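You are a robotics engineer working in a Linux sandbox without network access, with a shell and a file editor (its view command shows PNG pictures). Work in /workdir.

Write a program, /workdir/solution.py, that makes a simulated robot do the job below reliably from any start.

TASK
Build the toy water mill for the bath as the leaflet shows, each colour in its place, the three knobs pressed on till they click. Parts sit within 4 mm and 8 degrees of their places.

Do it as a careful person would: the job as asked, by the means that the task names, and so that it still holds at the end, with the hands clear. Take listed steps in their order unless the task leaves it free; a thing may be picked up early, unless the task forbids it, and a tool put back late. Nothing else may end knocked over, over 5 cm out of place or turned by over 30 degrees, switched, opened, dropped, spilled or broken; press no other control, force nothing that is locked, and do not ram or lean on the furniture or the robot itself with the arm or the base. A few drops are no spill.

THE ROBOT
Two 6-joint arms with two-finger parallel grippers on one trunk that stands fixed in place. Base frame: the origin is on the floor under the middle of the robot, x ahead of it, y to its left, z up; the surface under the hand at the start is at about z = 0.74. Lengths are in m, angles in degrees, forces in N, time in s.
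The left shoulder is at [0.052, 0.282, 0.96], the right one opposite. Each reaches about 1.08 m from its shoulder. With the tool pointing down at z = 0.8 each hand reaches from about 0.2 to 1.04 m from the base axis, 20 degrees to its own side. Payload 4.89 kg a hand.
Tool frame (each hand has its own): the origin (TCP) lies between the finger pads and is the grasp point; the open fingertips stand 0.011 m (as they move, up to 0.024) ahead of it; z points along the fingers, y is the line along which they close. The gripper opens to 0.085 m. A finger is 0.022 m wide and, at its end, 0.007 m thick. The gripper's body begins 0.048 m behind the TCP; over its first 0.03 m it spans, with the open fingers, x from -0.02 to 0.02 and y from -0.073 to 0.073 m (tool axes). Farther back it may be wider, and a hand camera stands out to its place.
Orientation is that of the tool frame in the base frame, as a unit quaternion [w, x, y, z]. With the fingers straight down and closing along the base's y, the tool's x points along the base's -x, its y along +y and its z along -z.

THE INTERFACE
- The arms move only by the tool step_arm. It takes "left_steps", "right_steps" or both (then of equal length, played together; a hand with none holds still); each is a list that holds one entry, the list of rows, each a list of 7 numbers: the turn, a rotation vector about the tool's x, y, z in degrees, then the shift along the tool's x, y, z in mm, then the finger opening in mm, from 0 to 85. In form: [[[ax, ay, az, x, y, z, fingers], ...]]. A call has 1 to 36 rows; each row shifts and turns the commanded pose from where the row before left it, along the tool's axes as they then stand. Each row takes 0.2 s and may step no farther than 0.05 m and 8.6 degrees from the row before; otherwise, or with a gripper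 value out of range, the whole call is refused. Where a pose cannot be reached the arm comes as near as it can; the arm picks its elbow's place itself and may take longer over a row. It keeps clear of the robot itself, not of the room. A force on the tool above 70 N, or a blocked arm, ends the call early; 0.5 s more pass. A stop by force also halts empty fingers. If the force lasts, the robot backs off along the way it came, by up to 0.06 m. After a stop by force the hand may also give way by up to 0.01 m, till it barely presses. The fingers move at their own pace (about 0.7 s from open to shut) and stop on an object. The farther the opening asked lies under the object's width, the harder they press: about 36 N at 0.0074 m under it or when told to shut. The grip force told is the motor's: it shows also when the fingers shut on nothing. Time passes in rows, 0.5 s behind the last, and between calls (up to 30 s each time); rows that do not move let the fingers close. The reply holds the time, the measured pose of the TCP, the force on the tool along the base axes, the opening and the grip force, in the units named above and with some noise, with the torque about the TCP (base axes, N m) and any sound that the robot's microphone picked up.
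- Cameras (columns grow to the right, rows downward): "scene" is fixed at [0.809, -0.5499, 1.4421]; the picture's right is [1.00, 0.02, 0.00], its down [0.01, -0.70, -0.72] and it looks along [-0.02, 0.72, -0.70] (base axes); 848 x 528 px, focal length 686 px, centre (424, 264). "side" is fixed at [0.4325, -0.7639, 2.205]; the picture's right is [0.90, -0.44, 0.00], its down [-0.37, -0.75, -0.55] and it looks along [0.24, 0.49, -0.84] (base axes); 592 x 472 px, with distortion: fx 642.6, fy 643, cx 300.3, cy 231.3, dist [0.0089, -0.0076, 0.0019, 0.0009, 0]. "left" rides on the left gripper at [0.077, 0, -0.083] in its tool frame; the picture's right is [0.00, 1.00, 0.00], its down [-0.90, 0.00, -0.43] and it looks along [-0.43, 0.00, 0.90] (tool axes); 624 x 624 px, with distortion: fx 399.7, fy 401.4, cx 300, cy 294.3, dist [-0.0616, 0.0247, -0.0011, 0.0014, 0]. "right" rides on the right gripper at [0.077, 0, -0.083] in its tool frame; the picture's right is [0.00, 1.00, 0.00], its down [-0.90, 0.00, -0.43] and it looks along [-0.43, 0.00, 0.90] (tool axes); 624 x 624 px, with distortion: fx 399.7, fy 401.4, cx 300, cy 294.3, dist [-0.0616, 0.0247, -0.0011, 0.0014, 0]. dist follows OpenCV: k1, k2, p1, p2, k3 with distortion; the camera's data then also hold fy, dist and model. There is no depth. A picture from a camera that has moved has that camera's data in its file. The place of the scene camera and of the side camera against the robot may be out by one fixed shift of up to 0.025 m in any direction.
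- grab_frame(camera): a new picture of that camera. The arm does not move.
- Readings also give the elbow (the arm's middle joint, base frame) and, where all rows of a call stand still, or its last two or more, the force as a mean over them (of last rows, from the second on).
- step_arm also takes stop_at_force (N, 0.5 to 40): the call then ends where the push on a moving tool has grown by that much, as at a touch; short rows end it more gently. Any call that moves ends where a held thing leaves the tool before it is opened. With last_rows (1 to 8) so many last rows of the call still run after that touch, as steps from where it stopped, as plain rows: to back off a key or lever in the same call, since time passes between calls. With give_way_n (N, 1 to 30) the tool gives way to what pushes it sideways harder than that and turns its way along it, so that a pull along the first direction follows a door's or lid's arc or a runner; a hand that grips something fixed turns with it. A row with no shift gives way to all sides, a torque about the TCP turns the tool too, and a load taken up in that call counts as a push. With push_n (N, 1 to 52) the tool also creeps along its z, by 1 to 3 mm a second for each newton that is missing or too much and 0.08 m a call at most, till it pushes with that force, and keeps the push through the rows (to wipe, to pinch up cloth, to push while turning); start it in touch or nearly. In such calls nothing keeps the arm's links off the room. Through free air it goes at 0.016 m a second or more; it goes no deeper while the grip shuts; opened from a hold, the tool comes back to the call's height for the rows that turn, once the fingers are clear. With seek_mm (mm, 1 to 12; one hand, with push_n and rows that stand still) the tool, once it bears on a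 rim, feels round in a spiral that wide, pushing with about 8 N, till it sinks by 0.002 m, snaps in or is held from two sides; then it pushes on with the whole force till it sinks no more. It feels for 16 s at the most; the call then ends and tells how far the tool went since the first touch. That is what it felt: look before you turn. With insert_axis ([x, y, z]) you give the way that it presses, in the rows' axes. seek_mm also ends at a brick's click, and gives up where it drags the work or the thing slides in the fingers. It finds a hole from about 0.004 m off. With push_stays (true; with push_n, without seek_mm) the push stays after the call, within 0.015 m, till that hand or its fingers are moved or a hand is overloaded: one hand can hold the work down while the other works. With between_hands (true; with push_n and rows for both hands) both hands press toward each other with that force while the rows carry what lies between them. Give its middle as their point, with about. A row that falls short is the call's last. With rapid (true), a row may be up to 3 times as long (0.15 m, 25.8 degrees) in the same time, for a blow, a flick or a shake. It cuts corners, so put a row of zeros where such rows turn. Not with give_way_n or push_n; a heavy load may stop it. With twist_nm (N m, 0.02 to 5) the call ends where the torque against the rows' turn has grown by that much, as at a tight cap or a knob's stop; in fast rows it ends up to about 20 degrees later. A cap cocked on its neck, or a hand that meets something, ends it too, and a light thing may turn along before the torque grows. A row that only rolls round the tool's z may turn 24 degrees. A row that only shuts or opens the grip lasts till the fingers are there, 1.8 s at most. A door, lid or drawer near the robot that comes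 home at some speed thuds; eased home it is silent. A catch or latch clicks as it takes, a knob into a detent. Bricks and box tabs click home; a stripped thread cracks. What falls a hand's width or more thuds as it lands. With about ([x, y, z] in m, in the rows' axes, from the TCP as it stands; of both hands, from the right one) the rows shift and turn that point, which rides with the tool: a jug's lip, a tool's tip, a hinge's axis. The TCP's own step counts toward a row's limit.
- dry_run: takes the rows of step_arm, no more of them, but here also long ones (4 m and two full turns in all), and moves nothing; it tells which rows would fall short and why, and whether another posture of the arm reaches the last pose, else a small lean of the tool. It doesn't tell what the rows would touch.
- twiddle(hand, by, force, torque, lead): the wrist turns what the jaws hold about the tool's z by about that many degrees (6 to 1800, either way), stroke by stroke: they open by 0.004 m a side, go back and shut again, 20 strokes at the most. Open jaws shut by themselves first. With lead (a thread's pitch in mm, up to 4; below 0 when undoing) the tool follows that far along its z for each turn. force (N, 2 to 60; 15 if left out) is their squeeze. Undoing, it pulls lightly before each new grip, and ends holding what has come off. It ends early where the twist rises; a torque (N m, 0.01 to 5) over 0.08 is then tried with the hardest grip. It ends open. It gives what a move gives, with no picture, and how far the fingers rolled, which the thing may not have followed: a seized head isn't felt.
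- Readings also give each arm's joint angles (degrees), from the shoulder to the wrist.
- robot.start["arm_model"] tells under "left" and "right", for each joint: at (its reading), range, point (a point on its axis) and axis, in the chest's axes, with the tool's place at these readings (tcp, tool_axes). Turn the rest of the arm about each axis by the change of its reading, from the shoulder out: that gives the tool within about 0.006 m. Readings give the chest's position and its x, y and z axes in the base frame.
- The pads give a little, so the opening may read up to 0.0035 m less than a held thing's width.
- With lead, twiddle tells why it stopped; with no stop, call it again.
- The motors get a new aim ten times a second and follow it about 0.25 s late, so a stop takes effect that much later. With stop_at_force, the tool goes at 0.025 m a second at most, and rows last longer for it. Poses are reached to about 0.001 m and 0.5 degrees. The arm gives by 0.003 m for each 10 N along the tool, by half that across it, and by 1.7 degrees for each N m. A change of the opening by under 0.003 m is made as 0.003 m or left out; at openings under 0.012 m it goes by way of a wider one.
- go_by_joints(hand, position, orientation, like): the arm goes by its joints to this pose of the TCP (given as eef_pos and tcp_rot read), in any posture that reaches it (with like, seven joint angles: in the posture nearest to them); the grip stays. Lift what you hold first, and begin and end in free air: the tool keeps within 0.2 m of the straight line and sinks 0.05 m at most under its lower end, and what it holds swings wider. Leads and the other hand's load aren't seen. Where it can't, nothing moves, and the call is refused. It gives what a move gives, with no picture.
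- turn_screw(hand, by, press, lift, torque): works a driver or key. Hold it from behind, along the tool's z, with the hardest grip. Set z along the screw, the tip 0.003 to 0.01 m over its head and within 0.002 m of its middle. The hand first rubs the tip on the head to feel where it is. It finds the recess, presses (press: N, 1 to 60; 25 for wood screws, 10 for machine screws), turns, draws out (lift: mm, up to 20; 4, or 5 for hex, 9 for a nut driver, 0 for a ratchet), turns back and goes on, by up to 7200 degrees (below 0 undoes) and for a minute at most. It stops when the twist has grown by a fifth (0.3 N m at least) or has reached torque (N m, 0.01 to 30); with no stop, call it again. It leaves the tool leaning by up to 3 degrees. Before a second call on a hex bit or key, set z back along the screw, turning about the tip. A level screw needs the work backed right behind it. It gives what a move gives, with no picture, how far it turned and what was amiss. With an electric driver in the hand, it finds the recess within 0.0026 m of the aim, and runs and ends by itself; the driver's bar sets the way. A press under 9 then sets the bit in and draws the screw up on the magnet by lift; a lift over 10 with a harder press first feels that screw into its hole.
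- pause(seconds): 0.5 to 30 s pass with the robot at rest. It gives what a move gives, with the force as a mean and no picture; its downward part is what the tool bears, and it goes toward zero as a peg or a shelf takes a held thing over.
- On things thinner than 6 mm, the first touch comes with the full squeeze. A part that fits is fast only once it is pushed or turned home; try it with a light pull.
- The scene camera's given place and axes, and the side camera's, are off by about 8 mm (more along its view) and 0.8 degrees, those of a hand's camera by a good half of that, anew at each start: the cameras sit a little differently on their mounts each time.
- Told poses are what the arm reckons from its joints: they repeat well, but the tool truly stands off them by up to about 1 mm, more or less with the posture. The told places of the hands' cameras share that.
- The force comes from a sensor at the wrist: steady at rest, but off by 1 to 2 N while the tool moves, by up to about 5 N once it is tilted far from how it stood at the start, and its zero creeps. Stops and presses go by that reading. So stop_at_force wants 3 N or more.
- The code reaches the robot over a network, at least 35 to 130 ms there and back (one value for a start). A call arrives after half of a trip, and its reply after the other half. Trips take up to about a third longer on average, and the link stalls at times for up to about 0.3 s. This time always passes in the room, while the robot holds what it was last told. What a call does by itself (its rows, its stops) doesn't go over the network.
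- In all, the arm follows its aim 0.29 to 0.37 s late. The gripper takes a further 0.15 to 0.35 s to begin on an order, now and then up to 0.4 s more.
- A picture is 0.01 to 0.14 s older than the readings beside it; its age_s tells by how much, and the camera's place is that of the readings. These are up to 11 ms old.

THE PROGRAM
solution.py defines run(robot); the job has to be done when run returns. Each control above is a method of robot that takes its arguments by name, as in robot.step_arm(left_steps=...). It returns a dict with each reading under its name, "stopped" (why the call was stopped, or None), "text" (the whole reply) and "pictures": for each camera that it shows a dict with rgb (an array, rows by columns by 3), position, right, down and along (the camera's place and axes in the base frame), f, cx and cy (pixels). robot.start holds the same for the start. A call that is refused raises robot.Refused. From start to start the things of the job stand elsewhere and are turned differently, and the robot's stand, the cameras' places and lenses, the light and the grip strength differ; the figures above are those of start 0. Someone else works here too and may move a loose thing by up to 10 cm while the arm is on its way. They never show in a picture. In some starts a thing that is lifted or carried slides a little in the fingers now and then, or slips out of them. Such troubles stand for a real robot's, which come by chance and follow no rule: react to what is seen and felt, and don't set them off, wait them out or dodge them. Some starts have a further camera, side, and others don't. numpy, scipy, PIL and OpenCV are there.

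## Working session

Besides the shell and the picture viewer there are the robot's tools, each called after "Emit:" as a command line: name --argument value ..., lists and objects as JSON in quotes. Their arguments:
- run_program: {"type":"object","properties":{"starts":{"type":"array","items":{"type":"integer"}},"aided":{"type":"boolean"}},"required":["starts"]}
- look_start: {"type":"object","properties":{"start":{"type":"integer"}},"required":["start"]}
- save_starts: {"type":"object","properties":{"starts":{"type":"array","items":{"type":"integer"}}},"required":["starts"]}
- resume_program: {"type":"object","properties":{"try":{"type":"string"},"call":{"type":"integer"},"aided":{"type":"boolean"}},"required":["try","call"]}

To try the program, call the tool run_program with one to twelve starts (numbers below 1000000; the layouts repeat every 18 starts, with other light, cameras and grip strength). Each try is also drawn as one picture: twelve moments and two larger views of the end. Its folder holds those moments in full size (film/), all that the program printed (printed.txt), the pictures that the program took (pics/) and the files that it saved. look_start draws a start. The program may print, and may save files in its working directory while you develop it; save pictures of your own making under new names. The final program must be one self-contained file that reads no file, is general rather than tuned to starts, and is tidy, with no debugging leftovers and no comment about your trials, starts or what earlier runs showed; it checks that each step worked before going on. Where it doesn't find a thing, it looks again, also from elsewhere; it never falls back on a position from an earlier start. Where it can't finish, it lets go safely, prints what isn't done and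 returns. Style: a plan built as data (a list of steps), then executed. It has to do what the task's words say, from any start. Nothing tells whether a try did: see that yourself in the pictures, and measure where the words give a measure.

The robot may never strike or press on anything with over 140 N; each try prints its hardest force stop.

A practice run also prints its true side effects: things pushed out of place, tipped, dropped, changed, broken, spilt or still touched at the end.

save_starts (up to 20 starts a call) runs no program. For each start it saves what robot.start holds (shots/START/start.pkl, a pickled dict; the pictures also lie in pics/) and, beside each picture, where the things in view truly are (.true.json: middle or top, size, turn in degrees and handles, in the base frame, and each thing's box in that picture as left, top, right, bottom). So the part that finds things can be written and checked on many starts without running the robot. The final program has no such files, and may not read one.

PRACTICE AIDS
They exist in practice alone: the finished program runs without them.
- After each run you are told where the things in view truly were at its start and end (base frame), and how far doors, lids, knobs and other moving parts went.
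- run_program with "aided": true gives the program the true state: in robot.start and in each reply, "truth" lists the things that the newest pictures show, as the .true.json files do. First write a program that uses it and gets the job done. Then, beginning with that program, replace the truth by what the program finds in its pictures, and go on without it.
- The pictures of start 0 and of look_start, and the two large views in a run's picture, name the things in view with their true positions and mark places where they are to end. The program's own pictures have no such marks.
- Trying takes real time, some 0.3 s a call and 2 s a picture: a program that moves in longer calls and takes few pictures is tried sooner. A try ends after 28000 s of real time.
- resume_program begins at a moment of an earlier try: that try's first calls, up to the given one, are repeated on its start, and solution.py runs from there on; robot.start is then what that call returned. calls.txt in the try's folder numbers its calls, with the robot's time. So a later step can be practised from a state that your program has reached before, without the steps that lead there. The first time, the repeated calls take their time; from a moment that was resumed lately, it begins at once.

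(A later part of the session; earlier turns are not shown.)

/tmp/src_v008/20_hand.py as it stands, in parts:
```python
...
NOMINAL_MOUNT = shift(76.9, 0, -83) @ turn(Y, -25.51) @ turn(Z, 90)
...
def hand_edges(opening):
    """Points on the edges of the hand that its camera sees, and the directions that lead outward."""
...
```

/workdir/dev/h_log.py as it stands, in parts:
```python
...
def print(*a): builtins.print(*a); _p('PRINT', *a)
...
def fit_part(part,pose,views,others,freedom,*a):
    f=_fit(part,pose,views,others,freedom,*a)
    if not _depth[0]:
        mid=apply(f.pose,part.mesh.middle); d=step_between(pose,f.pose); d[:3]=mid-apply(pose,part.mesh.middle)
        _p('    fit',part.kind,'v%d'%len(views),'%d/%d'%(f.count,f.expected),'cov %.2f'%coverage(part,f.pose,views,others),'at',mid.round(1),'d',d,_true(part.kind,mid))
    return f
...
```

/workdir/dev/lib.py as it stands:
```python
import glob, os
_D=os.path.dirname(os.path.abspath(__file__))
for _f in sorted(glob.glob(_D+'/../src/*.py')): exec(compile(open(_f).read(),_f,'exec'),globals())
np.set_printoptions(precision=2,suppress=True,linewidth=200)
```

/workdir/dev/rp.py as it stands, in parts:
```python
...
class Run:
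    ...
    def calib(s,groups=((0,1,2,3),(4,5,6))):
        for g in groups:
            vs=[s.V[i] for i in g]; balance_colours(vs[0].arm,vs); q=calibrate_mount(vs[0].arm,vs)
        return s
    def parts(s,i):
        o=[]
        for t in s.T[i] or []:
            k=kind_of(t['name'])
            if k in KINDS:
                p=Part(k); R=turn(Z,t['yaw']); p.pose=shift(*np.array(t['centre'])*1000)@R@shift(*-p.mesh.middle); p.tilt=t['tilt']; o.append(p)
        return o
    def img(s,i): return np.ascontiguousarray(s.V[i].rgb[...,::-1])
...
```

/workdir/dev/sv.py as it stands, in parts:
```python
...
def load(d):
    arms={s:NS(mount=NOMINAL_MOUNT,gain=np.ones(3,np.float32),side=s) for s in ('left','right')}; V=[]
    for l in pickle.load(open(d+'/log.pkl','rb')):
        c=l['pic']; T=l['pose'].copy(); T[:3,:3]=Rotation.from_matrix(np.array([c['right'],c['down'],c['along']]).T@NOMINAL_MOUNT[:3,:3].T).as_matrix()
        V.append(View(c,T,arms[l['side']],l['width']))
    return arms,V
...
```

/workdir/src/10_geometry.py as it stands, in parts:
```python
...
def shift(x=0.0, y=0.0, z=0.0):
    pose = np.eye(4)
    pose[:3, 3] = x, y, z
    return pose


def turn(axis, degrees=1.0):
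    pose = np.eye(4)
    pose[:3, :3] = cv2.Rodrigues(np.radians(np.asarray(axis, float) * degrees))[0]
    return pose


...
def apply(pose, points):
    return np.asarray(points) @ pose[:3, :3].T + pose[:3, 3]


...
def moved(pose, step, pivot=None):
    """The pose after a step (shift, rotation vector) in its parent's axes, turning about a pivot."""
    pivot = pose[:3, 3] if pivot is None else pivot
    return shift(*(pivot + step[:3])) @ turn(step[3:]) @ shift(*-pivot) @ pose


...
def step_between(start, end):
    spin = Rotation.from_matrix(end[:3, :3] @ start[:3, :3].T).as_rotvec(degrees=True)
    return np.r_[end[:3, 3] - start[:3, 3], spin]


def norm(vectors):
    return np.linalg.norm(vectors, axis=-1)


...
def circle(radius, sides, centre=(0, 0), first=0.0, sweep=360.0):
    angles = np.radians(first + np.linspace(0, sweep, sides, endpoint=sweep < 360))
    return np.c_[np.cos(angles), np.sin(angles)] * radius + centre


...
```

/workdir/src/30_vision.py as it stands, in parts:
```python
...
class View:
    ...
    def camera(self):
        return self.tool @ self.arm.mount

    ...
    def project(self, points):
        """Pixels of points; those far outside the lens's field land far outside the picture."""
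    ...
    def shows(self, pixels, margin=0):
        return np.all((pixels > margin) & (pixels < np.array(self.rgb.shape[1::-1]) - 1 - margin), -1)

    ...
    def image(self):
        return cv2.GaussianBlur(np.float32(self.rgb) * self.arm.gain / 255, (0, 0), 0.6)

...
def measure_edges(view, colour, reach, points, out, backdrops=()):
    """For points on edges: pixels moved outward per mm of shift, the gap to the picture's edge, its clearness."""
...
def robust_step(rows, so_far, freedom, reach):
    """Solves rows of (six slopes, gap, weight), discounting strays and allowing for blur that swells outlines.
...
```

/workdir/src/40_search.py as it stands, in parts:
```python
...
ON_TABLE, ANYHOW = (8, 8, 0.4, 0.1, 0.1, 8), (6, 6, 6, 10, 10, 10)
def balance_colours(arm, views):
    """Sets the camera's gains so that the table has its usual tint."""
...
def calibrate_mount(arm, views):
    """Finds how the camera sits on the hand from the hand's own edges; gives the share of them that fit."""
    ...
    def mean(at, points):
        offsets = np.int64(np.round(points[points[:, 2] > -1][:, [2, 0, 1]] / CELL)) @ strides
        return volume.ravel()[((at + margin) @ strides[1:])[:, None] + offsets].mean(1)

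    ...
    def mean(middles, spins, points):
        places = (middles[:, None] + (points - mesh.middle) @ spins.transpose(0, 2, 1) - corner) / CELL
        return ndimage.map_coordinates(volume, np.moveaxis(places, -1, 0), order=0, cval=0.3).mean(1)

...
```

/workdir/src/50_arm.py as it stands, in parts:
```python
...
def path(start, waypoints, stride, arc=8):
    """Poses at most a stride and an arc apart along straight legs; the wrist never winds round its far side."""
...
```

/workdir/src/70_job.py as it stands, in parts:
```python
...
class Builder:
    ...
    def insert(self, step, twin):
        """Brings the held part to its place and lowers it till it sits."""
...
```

```bash
cd /workdir; for s in 10 13 15; do grep -n -B9 -A0 "between the fingers" runs/012_start$s/out.txt | cut -c1-200 | head -12; echo; done
```

```text
39-TAKE red wheel left cost 0.6 w 58 bite 16 -0/-18>-0/-1 real 58
40-  #17 t52 r n26  [ 521.  -480.5 1039. ] F [-1.13, -0.28, -0.35] w 85.3  g-p [-1.   0.5  1. ]
41-  #18 t56 l n17  [800.7 464.1 874.9] F [0.01, -0.13, 0.11] w 70.5  g-p [ 0.   0.4 -0.4]
42-  #19 LOOK left pic 7
43-    fit red wheel v1 83/84 cov 0.94 at [802.  463.4 765.5] d [ 1.3  -1.06  0.08  0.01 -0.    0.29] true-est [-0.01 -0.41  0.47] tilt 0 yaw -108.0
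44-  #20 t62 l n6 6 [802.1 463.6 769. ] F [0.04, 0.21, 0.31] w 70.5  g-p [-0.1 -0.2  0.1]
45-  #21 LOOK left pic 8
46-    OFF red wheel 85 [0.887, 0.457, 0.766] 0 -108.0
47-    fit red wheel v1 2/133 cov 0.03 at [803.5 463.8 765.6] d [ 1.46  0.35  0.14  0.   -0.   -0.12] true-est [83.53 -6.77  0.42] tilt 0 yaw -108.0
48:PRINT Trouble: the red wheel isn't between the fingers

284-PERFORM spinner call 152 real 337
285-TAKE spinner left cost 2.1 w 52 bite 4 7/-5>7/-2 real 338
286-  #153 t389 l n18  [765.7  11.  876.7] F [0.18, -0.12, -0.58] w 63.7  g-p [-0.1  2.1  0.2]
287-  #154 LOOK left pic 50
288-    fit spinner v1 89/101 cov 0.68 at [768.1  12.6 747. ] d [ 0.3  -0.29  0.   -0.   -0.    0.32] true-est [-0.11  0.39 -0.  ] tilt 0 yaw -95.0
289-  #155 t395 l n7 6 [766.   12.9 763.5] F [0.04, -0.05, -1.08] w 63.7  g-p [-0.1 -0.1  0.2]
290-  #156 LOOK left pic 51
291-    OFF spinner 79 [0.822, -0.045, 0.747] 0 -92.0
292-    fit spinner v1 0/110 cov 0.00 at [768.1  12.6 747. ] d [0. 0. 0. 0. 0. 0.] true-est [ 53.89 -57.61   0.  ] tilt 0 yaw -92.0
293:PRINT Trouble: the spinner isn't between the fingers

39-TAKE red wheel left cost 0.7 w 58 bite 16 0/-8>-0/-7 real 61
40-  #17 t52 r n26  [ 519.4 -480.1 1039. ] F [-0.14, 0.15, -0.22] w 85.2  g-p [0.6 0.1 1. ]
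41-  #18 t57 l n18  [822.3 463.9 874.9] F [-0.34, 0.16, 0.29] w 70.3  g-p [ 0.1  0.5 -0.4]
42-  #19 LOOK left pic 7
43-    fit red wheel v1 89/89 cov 0.95 at [822.7 463.7 765.5] d [ 0.25 -0.67  0.06  0.01 -0.    0.05] true-est [-0.69  0.26  0.49] tilt 0 yaw -98.0
44-  #20 t62 l n6 6 [822.7 464.1 769.5] F [-0.19, 0.07, 0.53] w 70.3  g-p [-0.  -0.4 -0.4]
45-  #21 LOOK left pic 8
46-    OFF red wheel 87 [0.907, 0.485, 0.766] 0 -98.0
47-    fit red wheel v1 1/132 cov 0.02 at [823.2 462.7 765.5] d [ 0.5  -1.03  0.05  0.   -0.   -0.36] true-est [83.8  22.29  0.51] tilt 0 yaw -98.0
48:PRINT Trouble: the red wheel isn't between the fingers
```

```bash
cd /workdir; sed -n 1,100p runs/012_start14/out.txt | grep -v "^  #" | cut -c1-200; cat dev/sv.py; cat dev/mont.py; ls runs/012_start14/pics | head -20
```

```text
SURVEY  real 0
    find base ('879/1311', array([872.8, 157.3, 768. ]), array([-0.,  0.,  1.]), 'true-est [-0.84 -0.27 -0.04] tilt 0 yaw -90.0') 5.3s
    fit base v12 881/1305 cov 0.93 at [872.8 157.3 768. ] d [ 0.   -0.01  0.03 -0.    0.01 -0.01] true-est [-0.84 -0.27 -0.03] tilt 0 yaw -90.0
    fit base v12 885/1308 cov 0.93 at [872.8 157.3 768.1] d [-0.01  0.01  0.06 -0.01  0.01 -0.01] true-est [-0.82 -0.28 -0.06] tilt 0 yaw -90.0
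    fit base v12 888/1312 cov 0.93 at [872.8 157.3 768.1] d [-2.17  0.29  0.05 -0.01  0.01  0.02] true-est [-0.83 -0.29 -0.05] tilt 0 yaw -90.0
    fit base v12 886/1309 cov 0.93 at [872.8 157.3 768.1] d [-0.   -0.01  0.05 -0.01  0.01 -0.02] true-est [-0.83 -0.28 -0.05] tilt 0 yaw -90.0
    fit base v12 879/1294 cov 0.93 at [872.9 157.1 768.1] d [-8.11 18.11  0.05  0.01  0.01  6.06] true-est [-0.89 -0.11 -0.05] tilt 0 yaw -90.0
    fit base v12 885/1307 cov 0.93 at [872.8 157.3 768.1] d [-0.06  0.15  0.05 -0.    0.01 -0.06] true-est [-0.83 -0.26 -0.05] tilt 0 yaw -90.0
    fit base v12 885/1311 cov 0.93 at [872.8 157.3 768.1] d [ 0.83  3.27  0.05 -0.    0.    0.01] true-est [-0.83 -0.27 -0.05] tilt 0 yaw -90.0
    fit base v12 885/1310 cov 0.93 at [872.8 157.3 768. ] d [ 0.02  0.01  0.05 -0.01  0.01  0.01] true-est [-0.84 -0.28 -0.05] tilt 0 yaw -90.0
    fit base v12 199/1281 cov 0.88 at [874.9 152.4 767.9] d [-15.08  16.37  -0.07  -0.    -0.     8.5 ] true-est [-2.92  4.63  0.07] tilt 0 yaw -90.0
    fit base v12 884/1310 cov 0.93 at [872.8 157.3 768. ] d [-2.09  4.9   0.05 -0.01  0.01  6.52] true-est [-0.83 -0.27 -0.05] tilt 0 yaw -90.0
    fit base v12 884/1307 cov 0.93 at [872.8 157.3 768. ] d [ 0.01 -0.    0.05 -0.    0.01 -0.  ] true-est [-0.84 -0.27 -0.05] tilt 0 yaw -90.0
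    fit base v12 877/1305 cov 0.93 at [872.8 157.3 768.1] d [-0.02 -0.02  0.02 -0.01  0.    0.  ] true-est [-0.82 -0.25 -0.06] tilt 0 yaw -90.0
    find long bridge ('338/705', array([672.7, 148.6, 765. ]), array([0., 0., 1.]), 'true-est [-2.65 -0.6  -0.  ] tilt 0 yaw -80.0') 3.6s
    find short bridge ('214/317', array([642.6, -70.9, 744.1]), array([-0., -0.,  1.]), 'true-est [ 9.44  3.92 -0.09] tilt 0 yaw -88.0') 2.4s
    find purple pillar ('254/368', array([924.5, 425.2, 793.8]), array([-0.,  0.,  1.]), 'true-est [-0.48 -1.25  0.22] tilt 0 yaw -123.0') 3.1s
    find orange pillar ('322/406', array([869.9, 376.7, 788.7]), array([-0.,  0.,  1.]), 'true-est [-0.86 -0.74  0.26] tilt 0 yaw -81.0') 3.4s
    find orange pillar ('223/293', array([902.6, 328.1, 788.6]), array([0., 0., 1.]), 'true-est [-0.62 -0.11  0.38] tilt 0 yaw -70.0') 2.1s
    find green pillar ('223/415', array([843.3, -45.7, 786.7]), array([ 0., -0.,  1.]), 'true-est [-0.33 -2.29 -0.74] tilt 0 yaw -109.0') 2.3s
    find green pillar ('190/369', array([905.1, -60.8, 786.7]), array([-0.,  0.,  1.]), 'true-est [-0.1  -2.24 -0.66] tilt 0 yaw -104.0') 1.4s
    find red wheel ('166/197', array([846. , 475. , 765.4]), array([-0., -0.,  1.]), 'true-est [-0.97 -0.98  0.61] tilt 0 yaw -99.0') 1.5s
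    find yellow wheel ('75/83', array([675.9, 342.1, 765.8]), array([-0.,  0.,  1.]), 'true-est [-0.86 -0.13  0.17] tilt 0 yaw -102.0') 0.9s
    find pink wheel ('80/195', array([ 837.1, -176.2,  765.5]), array([-0.,  0.,  1.]), 'true-est [ 7.93 -0.79  0.51] tilt 0 yaw -98.0') 1.2s
    find large funnel ('158/170', array([762. , 344.7, 761.9]), array([-0., -0.,  1.]), 'true-est [-1.04 -0.65  0.08] tilt 0 yaw -95.0') 1.0s
    find small funnel ('51/94', array([ 751.3, -112.8,  758.1]), array([0., 0., 1.]), 'true-est [ 8.71  2.82 -0.09] tilt 0 yaw -100.0') 1.0s
    find buoy ('137/237', array([749.9,  51.2, 763.8]), array([-0., -0.,  1.]), 'true-est [-0.88 -0.25 -0.84] tilt 0 yaw -89.0') 0.9s
    find spinner None 0.9s
    find sieve ('107/107', array([710.3, 465.3, 752.8]), array([-0.,  0.,  1.]), 'true-est [-1.34 -0.32  0.15] tilt 0 yaw -85.0') 0.9s
    find red knob ('97/132', array([761.6, 259. , 750.5]), array([-0.,  0.,  1.]), '') 0.8s
    find white knob None 0.9s
    find white knob None 0.9s
TRACK_DOWN  real 79
    find spinner None 3.8s
TRACK_DOWN  real 82
    find white knob None 6.6s
TRACK_DOWN  real 89
    find white knob None 6.8s
    OFF pink wheel 8 [0.845, -0.177, 0.766] 0 -98.0
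    OFF short bridge 10 [0.652, -0.067, 0.744] 0 -88.0
    OFF small funnel 9 [0.76, -0.11, 0.758] 0 -100.0
INSPECT  real 127
TRACK_DOWN  real 140
    find spinner None 7.1s
TRACK_DOWN  real 147
    find white knob None 11.8s
TRACK_DOWN  real 159
    find white knob None 11.3s
PERFORM red wheel call 48 real 170
TAKE red wheel left cost 0.6 w 58 bite 16 0/-9>-0/0 real 171
from lib import *
import pickle,json,time,sys
from types import SimpleNamespace as NS
from mont import mont
NAMES={'water mill base':'base','long mill bridge':'long bridge','short mill bridge':'short bridge','mill spinner':'spinner','mill sieve':'sieve','toy buoy':'buoy'}
def kind_of(n): return NAMES.get(n) or n.replace(' mill','').replace(' paddle','')
def truth_of(start):
    T={}
    for f in ('scene','side','left','right'):
        try: th=json.load(open('../shots/%d/pics/000_%s.true.json'%(start%18,f)))['things']
        except FileNotFoundError: continue
        for t in th:
            k=kind_of(t['name']); e=(np.array(t['centre'])*1000,t['yaw'])
            if all(norm(e[0]-o[0])>5 for o in T.get(k,[])): T.setdefault(k,[]).append(e)
    return T
def load(d):
    arms={s:NS(mount=NOMINAL_MOUNT,gain=np.ones(3,np.float32),side=s) for s in ('left','right')}; V=[]
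    for l in pickle.load(open(d+'/log.pkl','rb')):
        c=l['pic']; T=l['pose'].copy(); T[:3,:3]=Rotation.from_matrix(np.array([c['right'],c['down'],c['along']]).T@NOMINAL_MOUNT[:3,:3].T).as_matrix()
        V.append(View(c,T,arms[l['side']],l['width']))
    return arms,V
if __name__=='__main__':
  for n in map(int,sys.argv[1:]):
    arms,V=load('../runs/006_start%d'%n); T=truth_of(n); t=time.time()
    for s,a in arms.items():
        vs=[v for v in V if v.arm is a]; balance_colours(a,vs); calibrate_mount(a,vs); print(n,s,a.gain,step_between(NOMINAL_MOUNT,a.mount))
    print('t %.1f'%(time.time()-t)); known=[]
    for kind in KINDS:
      for _ in range(max(1,sum(s.kind==kind for s in PLAN))):
        p=Part(kind); t=time.time(); G=guesses(p,V,known,p.shape.rests[:1]); t1=time.time()
        F=[fit_part(p,g,V,known,ON_TABLE,(6,4,2.5)) for _,g in G[:3]]
        p.pose=F[0].pose; known.append(p)
        e=min((p.middle-c for c,y in T.get(kind,[(p.middle,0)])),key=norm)[:2]
        print('%-14s'%kind,e,' | '.join('%.2f %.2f %d'%(s,f.support,f.count) for (s,_),f in zip(G,F)),'t %.1f %.1f'%(t1-t,time.time()-t1))
    for it in range(3):
        for s,a in arms.items(): calibrate_mount(a,[v for v in V if v.arm is a],known)
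        for p in known: p.pose=fit_part(p,p.pose,V,known,ON_TABLE,(2.5,)).pose
        print([step_between(NOMINAL_MOUNT,a.mount) for a in arms.values()])
import sys, cv2, numpy as np
def mont(ims, cols, out, scale=1.0, labels=None):
    ims=[cv2.imread(i) if isinstance(i,str) else i for i in ims]
    ims=[cv2.resize(i,None,fx=scale,fy=scale,interpolation=cv2.INTER_CUBIC if scale>1 else cv2.INTER_AREA) for i in ims]
    h=max(i.shape[0] for i in ims); w=max(i.shape[1] for i in ims)
    rows=(len(ims)+cols-1)//cols
    M=np.zeros((rows*h,cols*w,3),np.uint8)
    for k,i in enumerate(ims):
        r,c=divmod(k,cols); M[r*h:r*h+i.shape[0],c*w:c*w+i.shape[1]]=i
        if labels: cv2.putText(M,str(labels[k]),(c*w+4,r*h+16),0,0.5,(255,0,255),1,cv2.LINE_AA)
    cv2.imwrite(out,M)
if __name__=='__main__':
    import os
    fs=sys.argv[4:]
    mont(fs,int(sys.argv[1]),sys.argv[3],float(sys.argv[2]),[os.path.basename(f) for f in fs])
000_left.json
000_left.png
000_right.json
000_right.png
000_scene.json
000_scene.png
000_side.json
000_side.png
004_left.json
004_left.png
006_left.json
006_left.png
009_left.json
009_left.png
011_left.json
011_left.png
015_right.json
015_right.png
018_right.json
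018_right.png
```

```bash
cd /workdir/dev; cat > /tmp/a.py <<'E'
import sys; sys.path.insert(0,'/workdir/dev')
from rp import *
R=Run('012_start14').calib()
ims=[R.img(i) for i in (0,1,2,4,5,6)]
cv2.imwrite('/workdir/view/a.png',np.vstack([np.hstack(ims[:3]),np.hstack(ims[3:])]))
for a in R.arms.values(): print(a.gain, step_between(NOMINAL_MOUNT,a.mount))
E
python3 /tmp/a.py
```

```text
[1.   1.06 1.26] [-0.34 -0.07 -1.43 -0.13  0.13 -0.21]
[0.93 0.92 1.  ] [ 2.14 -0.93  7.33  0.16 -0.54 -0.06]
```

View /workdir/view/a.png

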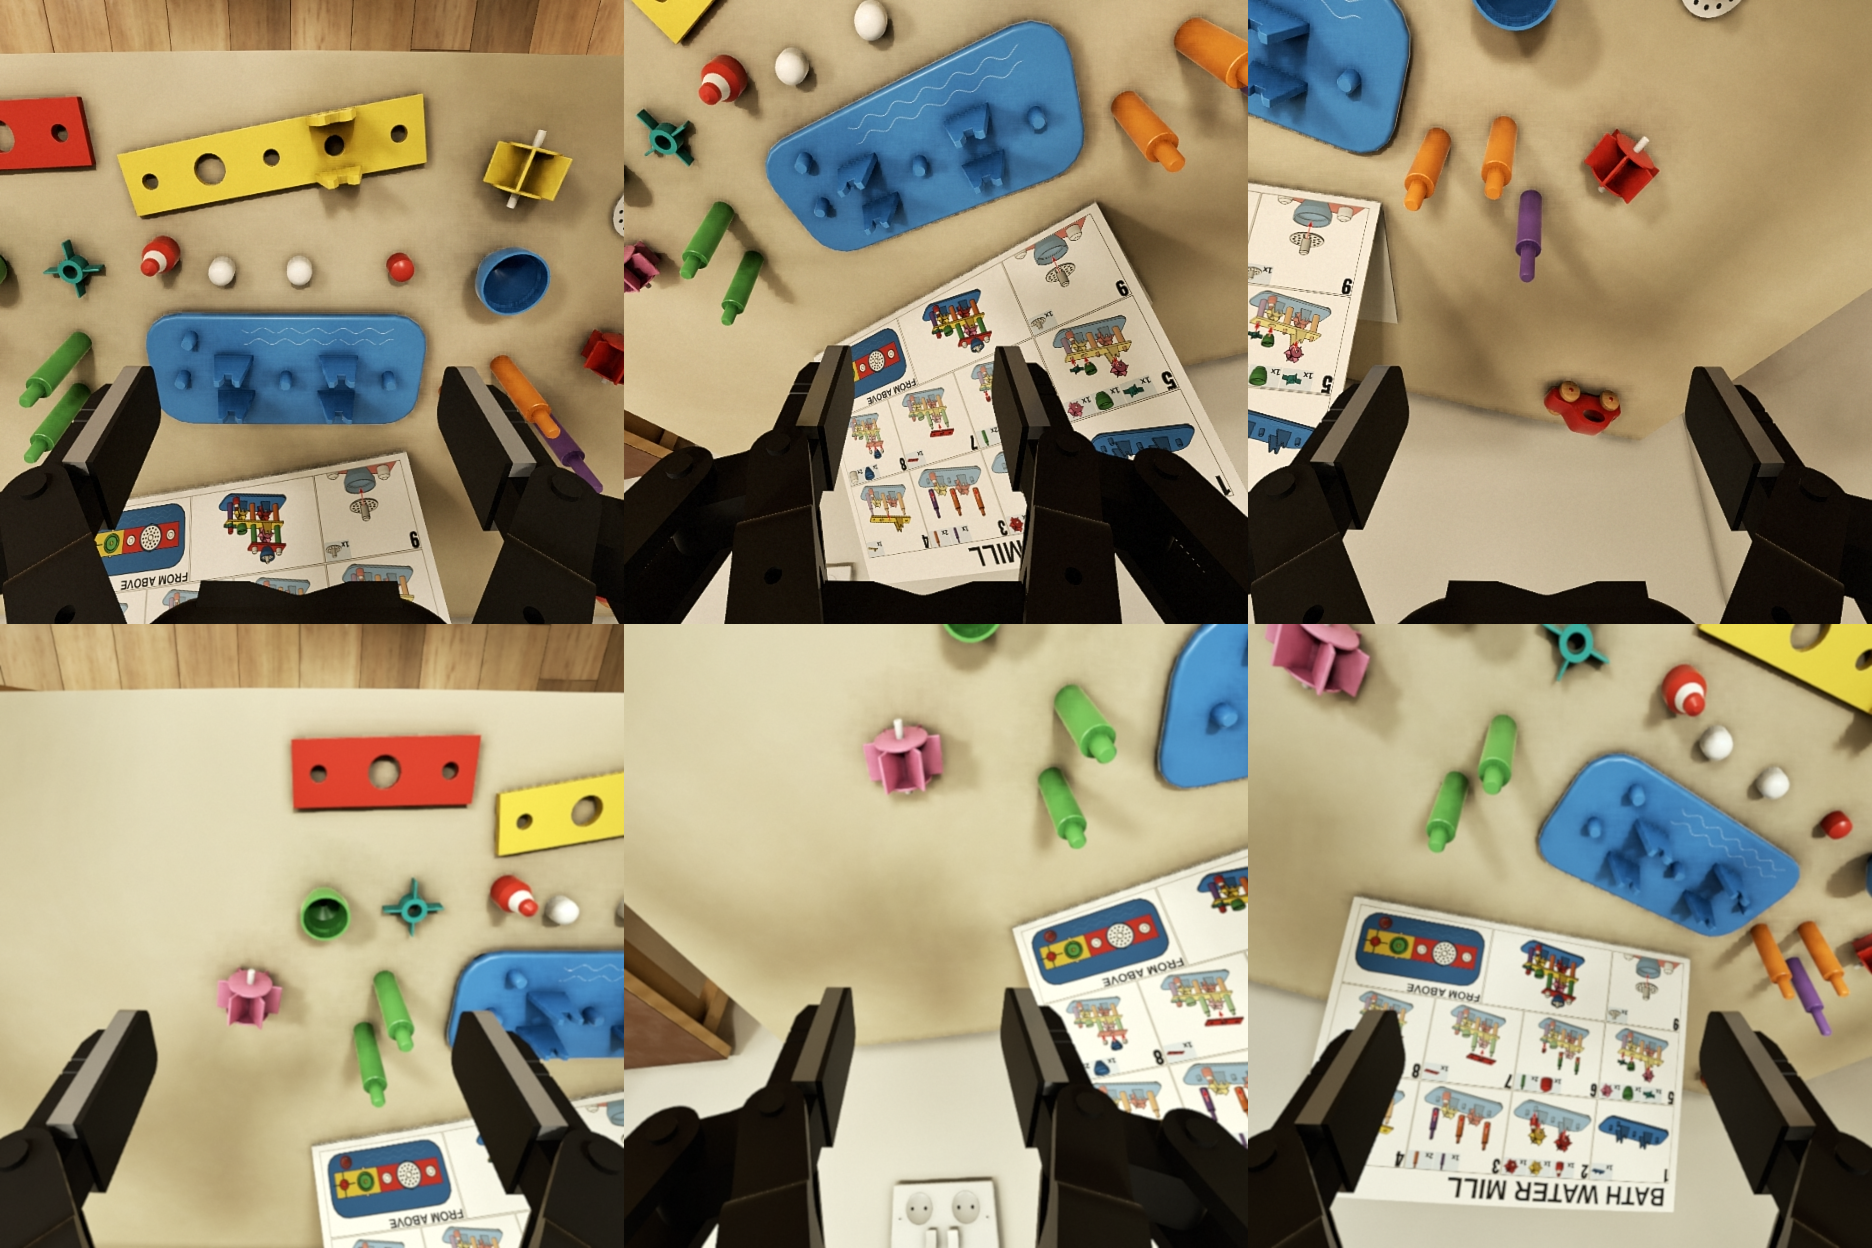

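```bash
cd /workdir/dev; cat > /tmp/a.py <<'E'
import sys; sys.path.insert(0,'/workdir/dev')
from rp import *
R=Run('012_start14')
print([(v.arm.side,round(v.opening,1)) for v in R.V[:14]])
for g in ((0,1,2,3),(4,5,6),):
    vs=[R.V[i] for i in g]; a=vs[0].arm; balance_colours(a,vs); q=calibrate_mount(a,vs); print(q,step_between(NOMINAL_MOUNT,a.mount))
def ov(v,s=3):
    img=cv2.resize(np.uint8(np.clip(v.image[...,::-1],0,1)**0.6*255),None,fx=s,fy=s,interpolation=cv2.INTER_CUBIC)
    p,o=hand_edges(v.opening); p=apply(v.tool,p); _,g,c=measure_edges(v,'dark',2.5,p,o@v.tool[:3,:3].T)
    for (u,w),gg,cc in zip(v.project(p),g,c): cv2.circle(img,(int(((u+.5)*s-.5)*16),int(((w+.5)*s-.5)*16)),24,(0,255,0) if cc>.2 and abs(gg)<1 else (0,0,255) if cc>.2 else (255,0,255),-1,cv2.LINE_AA,4)
    return img[340*s:]
cv2.imwrite('/workdir/view/a.png',np.vstack([ov(R.V[4]),ov(R.V[5])]))
import glob
for d in sorted(glob.glob('/workdir/runs/01[012]*')):
    R=Run(d.split('/')[-1]); row=[]
    for g in ((0,1,2,3),(4,5,6),):
        vs=[R.V[i] for i in g]; a=vs[0].arm; balance_colours(a,vs); q=calibrate_mount(a,vs); row+=['%.2f'%q,step_between(NOMINAL_MOUNT,a.mount)]
    print(d[-8:],*row)
E
python3 /tmp/a.py
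```

```text
[('left', 85.3), ('left', 45.2), ('left', 85.3), ('left', 45.2), ('right', 85.3), ('right', 45.2), ('right', 85.3), ('left', 85.3), ('left', 45.2), ('left', 85.3), ('right', 85.3), ('right', 45.2), ('left', 85.3), ('left', 45.2)]
0.90625 [-0.34 -0.07 -1.43 -0.13  0.13 -0.21]
0.4050925925925926 [ 2.14 -0.93  7.33  0.16 -0.54 -0.06]
0_start1 0.93 [ 0.73 -0.44  0.25 -0.22  0.23 -0.31] 0.92 [ 1.88  3.74 -3.8  -0.15  0.05  0.13]
0_start2 0.83 [-5.86 -1.06 12.6   0.05 -0.42 -0.1 ] 0.96 [-0.67 -2.43 -1.43  0.19  0.14 -0.03]
0_start7 0.88 [-0.89 -1.77  3.66 -0.2  -0.14  0.06] 0.78 [ -0.15   1.17 -12.31  -0.3    0.5    0.12]
0_start8 0.95 [-0.68  6.09 -2.22  0.11 -0.49 -0.28] 0.94 [-0.54 -3.21 -1.24 -0.2   0.36  0.23]
_start10 0.85 [ 2.31 -0.52 -7.29  0.13 -0.01  0.1 ] 0.91 [ 2.15 -1.91 -4.87 -0.16 -0.06 -0.23]
_start11 0.89 [-0.7  -0.47 -2.4   0.2  -0.2  -0.18] 0.92 [ 0.56 -3.1   0.53  0.02  0.07 -0.02]
_start12 0.93 [-7.39 -1.5   8.98 -0.64 -0.22  0.38] 0.94 [ 1.65  1.48 -2.83 -0.13 -0.01  0.18]
1_start2 0.86 [-5.88 -1.01 12.56  0.05 -0.39 -0.08] 0.96 [-0.68 -2.42 -1.44  0.2   0.15 -0.02]
1_start4 0.84 [-0.37  6.84  2.48 -0.39 -0.32  0.19] 0.94 [ 0.79  1.59 -3.24 -0.26 -0.45  0.27]
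1_start5 0.90 [-2.29 -0.42  7.63 -0.09  0.06  0.39] 0.95 [-3.87  1.12  2.01  0.3   0.17  0.02]
1_start6 0.84 [ 1.94 -0.66 -6.94 -0.55  0.34  0.43] 0.97 [0.85 1.24 0.02 0.02 0.26 0.37]
1_start9 0.93 [-7.28 -5.07 10.92 -0.29 -0.37  0.08] 0.94 [ 8.31  0.59 -8.29  0.44  0.2   0.09]
_start10 0.84 [ 2.33 -0.5  -7.29  0.14 -0.01  0.11] 0.91 [ 2.13 -1.87 -4.88 -0.16 -0.05 -0.21]
_start13 0.95 [-0.85 -0.58 -1.94 -0.18  0.26 -0.19] 0.91 [ 2.9   1.46 -3.11  0.31  0.39 -0.01]
_start14 0.91 [-0.34 -0.07 -1.43 -0.13  0.13 -0.21] 0.41 [ 2.14 -0.93  7.33  0.16 -0.54 -0.06]
_start15 0.90 [ 2.48 -5.08 -3.81 -0.13 -0.37  0.06] 0.94 [-2.57 -3.86  4.74 -0.29 -0.04 -0.44]
2_start2 0.85 [-5.85 -1.06 12.6   0.05 -0.43 -0.1 ] 0.96 [-0.67 -2.42 -1.44  0.2   0.14 -0.03]
2_start4 0.84 [-0.36  6.86  2.49 -0.39 -0.32  0.2 ] 0.93 [ 0.81  1.59 -3.23 -0.26 -0.46  0.28]
```

View /workdir/view/a.png

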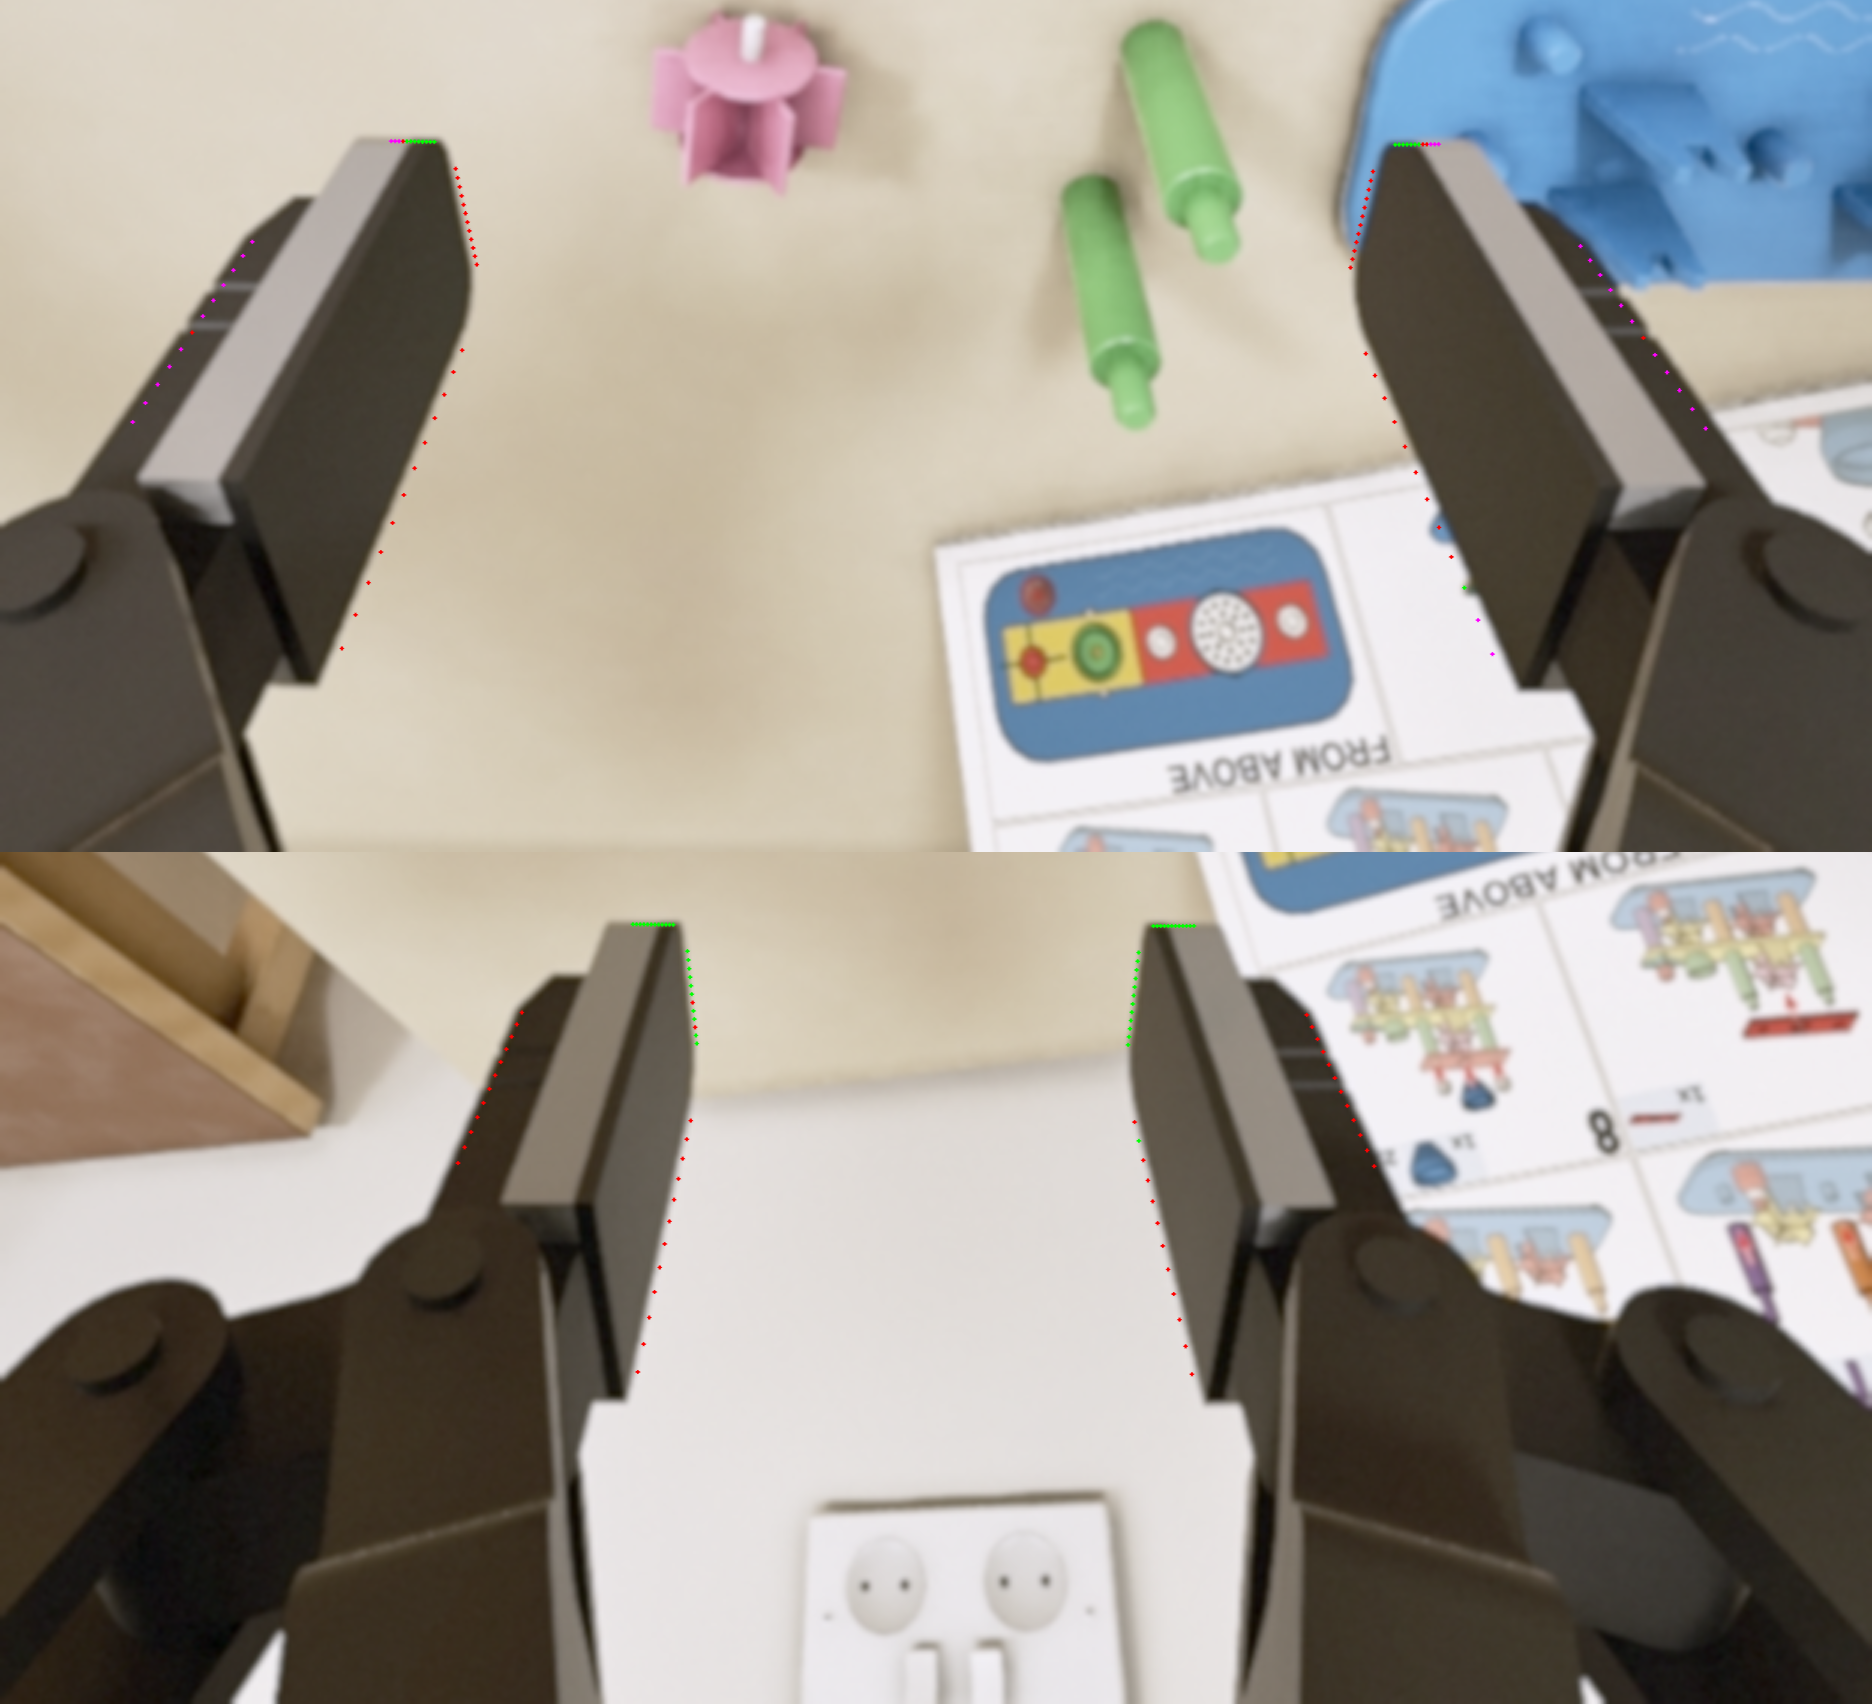

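```bash
cd /workdir/dev; cat > /tmp/a.py <<'E'
import sys; sys.path.insert(0,'/workdir/dev')
from rp import *
R=Run('012_start14').calib()
vs=[R.V[i] for i in (4,5,6)]; a=vs[0].arm
for d in (-15,0,8,15,22):
    a.mount=NOMINAL_MOUNT@shift(z=d); q=calibrate_mount(a,vs); print(d,q,step_between(NOMINAL_MOUNT,a.mount))
a.mount=NOMINAL_MOUNT
for k in range(4):
    q=calibrate_mount(a,vs); print(q,step_between(NOMINAL_MOUNT,a.mount))
E
python3 /tmp/a.py; ls /workdir/shots | head -30; cat lib.py
```

```text
-15 0.3888888888888889 [-0.17 -1.21  7.31  0.06  0.23 -0.15]
0 0.4050925925925926 [ 2.14 -0.93  7.33  0.16 -0.54 -0.06]
8 0.9618055555555556 [ 0.08 -1.28  7.24  0.03  0.16 -0.18]
15 0.9618055555555556 [ 0.08 -1.28  7.24  0.03  0.16 -0.18]
22 0.9618055555555556 [ 0.07 -1.3   7.24  0.03  0.17 -0.18]
0.4050925925925926 [ 2.14 -0.93  7.33  0.16 -0.54 -0.06]
0.9618055555555556 [ 0.08 -1.27  7.24  0.03  0.16 -0.18]
0.9583333333333334 [ 0.08 -1.29  7.23  0.03  0.17 -0.18]
0.9618055555555556 [ 0.07 -1.28  7.22  0.03  0.17 -0.18]
0
1
10
11
12
13
14
15
16
17
2
3
4
5
6
7
8
9
import glob, os
_D=os.path.dirname(os.path.abspath(__file__))
for _f in sorted(glob.glob(_D+'/../src/*.py')): exec(compile(open(_f).read(),_f,'exec'),globals())
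np.set_printoptions(precision=2,suppress=True,linewidth=200)
```

```bash
cd /workdir/dev; cat > /tmp/a.py <<'E'
import sys; sys.path.insert(0,'/workdir/dev')
from rp import *
R=Run('012_start14').calib()
vs=[R.V[i] for i in (4,5,6)]; a=vs[0].arm
for k in (0,4): v=R.V[k]; print(v.focus,v.centre,v.rgb.shape)
st=pickle.load(open(R.dir+'/states.pkl','rb')); print([step_between(NOMINAL_MOUNT,e[0]) for e in st[min(st)]['arms']])
def errs():
    P=R.parts(4)
    for p in P:
        f=fit_part(p,p.pose,vs,P,ON_TABLE,(14,7,3,2.5)); print('  ',p.kind,f.count,f.expected,apply(f.pose,p.mesh.middle)-p.middle)
a.mount=st[min(st)]['arms'][1][0]; errs()
a.mount=NOMINAL_MOUNT@shift(z=8); q=calibrate_mount(a,vs); print(q,step_between(NOMINAL_MOUNT,a.mount)); errs()
E
python3 /tmp/a.py
```

```text
[399.7 401.4] [300.  294.3] (624, 624, 3)
[399.7 401.4] [300.  294.3] (624, 624, 3)
[array([-0.34, -0.07, -1.43, -0.13,  0.13, -0.21]), array([-2.99, -2.71,  3.14,  0.63,  2.09, -1.6 ])]
   base 187 430 [-11.8   -4.42  -0.18]
   orange pillar 43 73 [-13.49  -9.5   -0.06]
   green pillar 94 212 [-11.7   -1.73   0.01]
   orange pillar 46 72 [-9.01  0.26 -0.  ]
   green pillar 108 200 [-9.62 -1.07 -0.11]
   purple pillar 29 59 [-8.07  7.09  0.01]
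   red wheel 3 9 [-5.53  1.89  0.  ]
   yellow wheel 0 0 [0. 0. 0.]
   pink wheel 67 122 [-8.36  0.85  0.08]
   long bridge 107 176 [-11.45  -3.93  -0.12]
   short bridge 199 210 [-9.44 -3.94  0.11]
   spinner 43 112 [-10.15  -2.15  -0.07]
   small funnel 46 54 [-8.8  -3.11  0.1 ]
   large funnel 0 0 [0. 0. 0.]
   sieve 0 0 [0. 0. 0.]
   buoy 15 98 [3.03 8.2  0.  ]
0.9618055555555556 [ 0.08 -1.28  7.24  0.03  0.16 -0.18]
   base 401 430 [-0.29 -0.13  0.02]
   orange pillar 73 73 [-0.41 -0.22 -0.06]
   green pillar 210 210 [ 0.42 -0.61  0.03]
   orange pillar 64 67 [-0.58 -0.44 -0.05]
   green pillar 202 202 [ 0.01 -0.3   0.08]
   purple pillar 61 62 [-0.71 -0.33 -0.05]
   red wheel 10 12 [ 0.71 -2.35 -0.01]
   yellow wheel 0 0 [0. 0. 0.]
   pink wheel 120 125 [ 0.09 -0.2  -0.1 ]
   long bridge 161 186 [-0.54 -0.36  0.01]
   short bridge 146 156 [-0.33  0.02 -0.05]
   spinner 89 111 [ 0.37 -0.06 -0.04]
   small funnel 46 55 [ 0.22 -0.2   0.11]
   large funnel 0 0 [0. 0. 0.]
   sieve 0 0 [0. 0. 0.]
   buoy 103 106 [-0.19 -0.15  0.14]
```

```bash
cd /workdir/dev; cat > /tmp/a.py <<'E'
import sys,glob; sys.path.insert(0,'/workdir/dev')
from rp import *
def cal(arm,views,reaches):
    for reach in reaches:
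        rows = []
        for view in views:
            points, out = hand_edges(view.opening)
            axes = view.tool[:3, :3]
            points = apply(view.tool, points)
            pull, gaps, clearness = measure_edges(view, "dark", reach, points, out @ axes.T)
            twist = np.radians(np.cross(points - view.camera[:3, 3], pull)) @ axes
            rows.append(np.c_[-pull @ axes, -twist, gaps, clearness][view.shows(view.project(points), 4)])
        rows, so_far = np.vstack(rows), step_between(NOMINAL_MOUNT, arm.mount)
        change, residues, _ = robust_step(rows, so_far, (5, 5, 8, 1, 1, 1), reach)
        arm.mount = moved(arm.mount, change)
    return np.mean((rows[:, 7] > 0.2) & (np.abs(residues) < 1))
rng=np.random.default_rng(0); res={}
VAR={'old':([0],(45,30,16,8,4,2.5)),'rep':([0],(45,30,30,16,16,8,8,4,2.5)),'multi':([0,-10,10],(45,30,16,8,4,2.5)),'multirep':([0,-10,10],(45,30,16,16,8,8,4,2.5))}
for d in sorted(glob.glob('/workdir/runs/01[012]*')):
    R=Run(d.split('/')[-1]); R.log=None
    for g in ((0,1,2,3),(4,5,6),):
        vs=[R.V[i] for i in g]; a=vs[0].arm; balance_colours(a,vs); cal(a,vs,VAR['rep'][1]); q=cal(a,vs,VAR['rep'][1]); true=a.mount
        for k in range(4):
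            init=true@shift(*rng.normal(0,[4,4,9]))@turn(rng.normal(0,.4,3))
            for n,(starts,reaches) in VAR.items():
                o=[]
                for z in starts:
                    a.mount=init@shift(z=z); o.append((cal(a,vs,reaches),a.mount))
                qq,m=max(o,key=lambda e:e[0]); e=step_between(true,m)
                res.setdefault(n,[]).append((qq/q,norm(e[:3]),norm(e[3:]),qq))
for n,r in res.items():
    r=np.array(r); bad=(r[:,1]>.6)|(r[:,2]>.3); print(n,len(r),bad.sum(),r[bad][:,1:].round(2).tolist()[:14])
E
time python3 /tmp/a.py
```

```text
old 144 7 [[17.76, 6.28, 0.19], [12.49, 4.13, 0.21], [13.1, 6.22, 0.26], [1.26, 0.2, 0.49], [1.35, 0.34, 0.34], [9.04, 3.64, 0.37], [9.08, 3.65, 0.36]]
rep 144 9 [[18.09, 6.4, 0.21], [1.31, 0.54, 0.59], [26.44, 12.17, 0.2], [14.3, 4.58, 0.22], [1.16, 0.27, 0.58], [1.11, 0.56, 0.74], [14.94, 5.68, 0.27], [8.05, 3.22, 0.35], [9.11, 3.66, 0.36]]
multi 144 1 [[0.91, 0.47, 0.62]]
multirep 144 1 [[1.42, 0.66, 0.62]]
real	1m31.527s
user	1m35.227s
sys	0m0.991s
```

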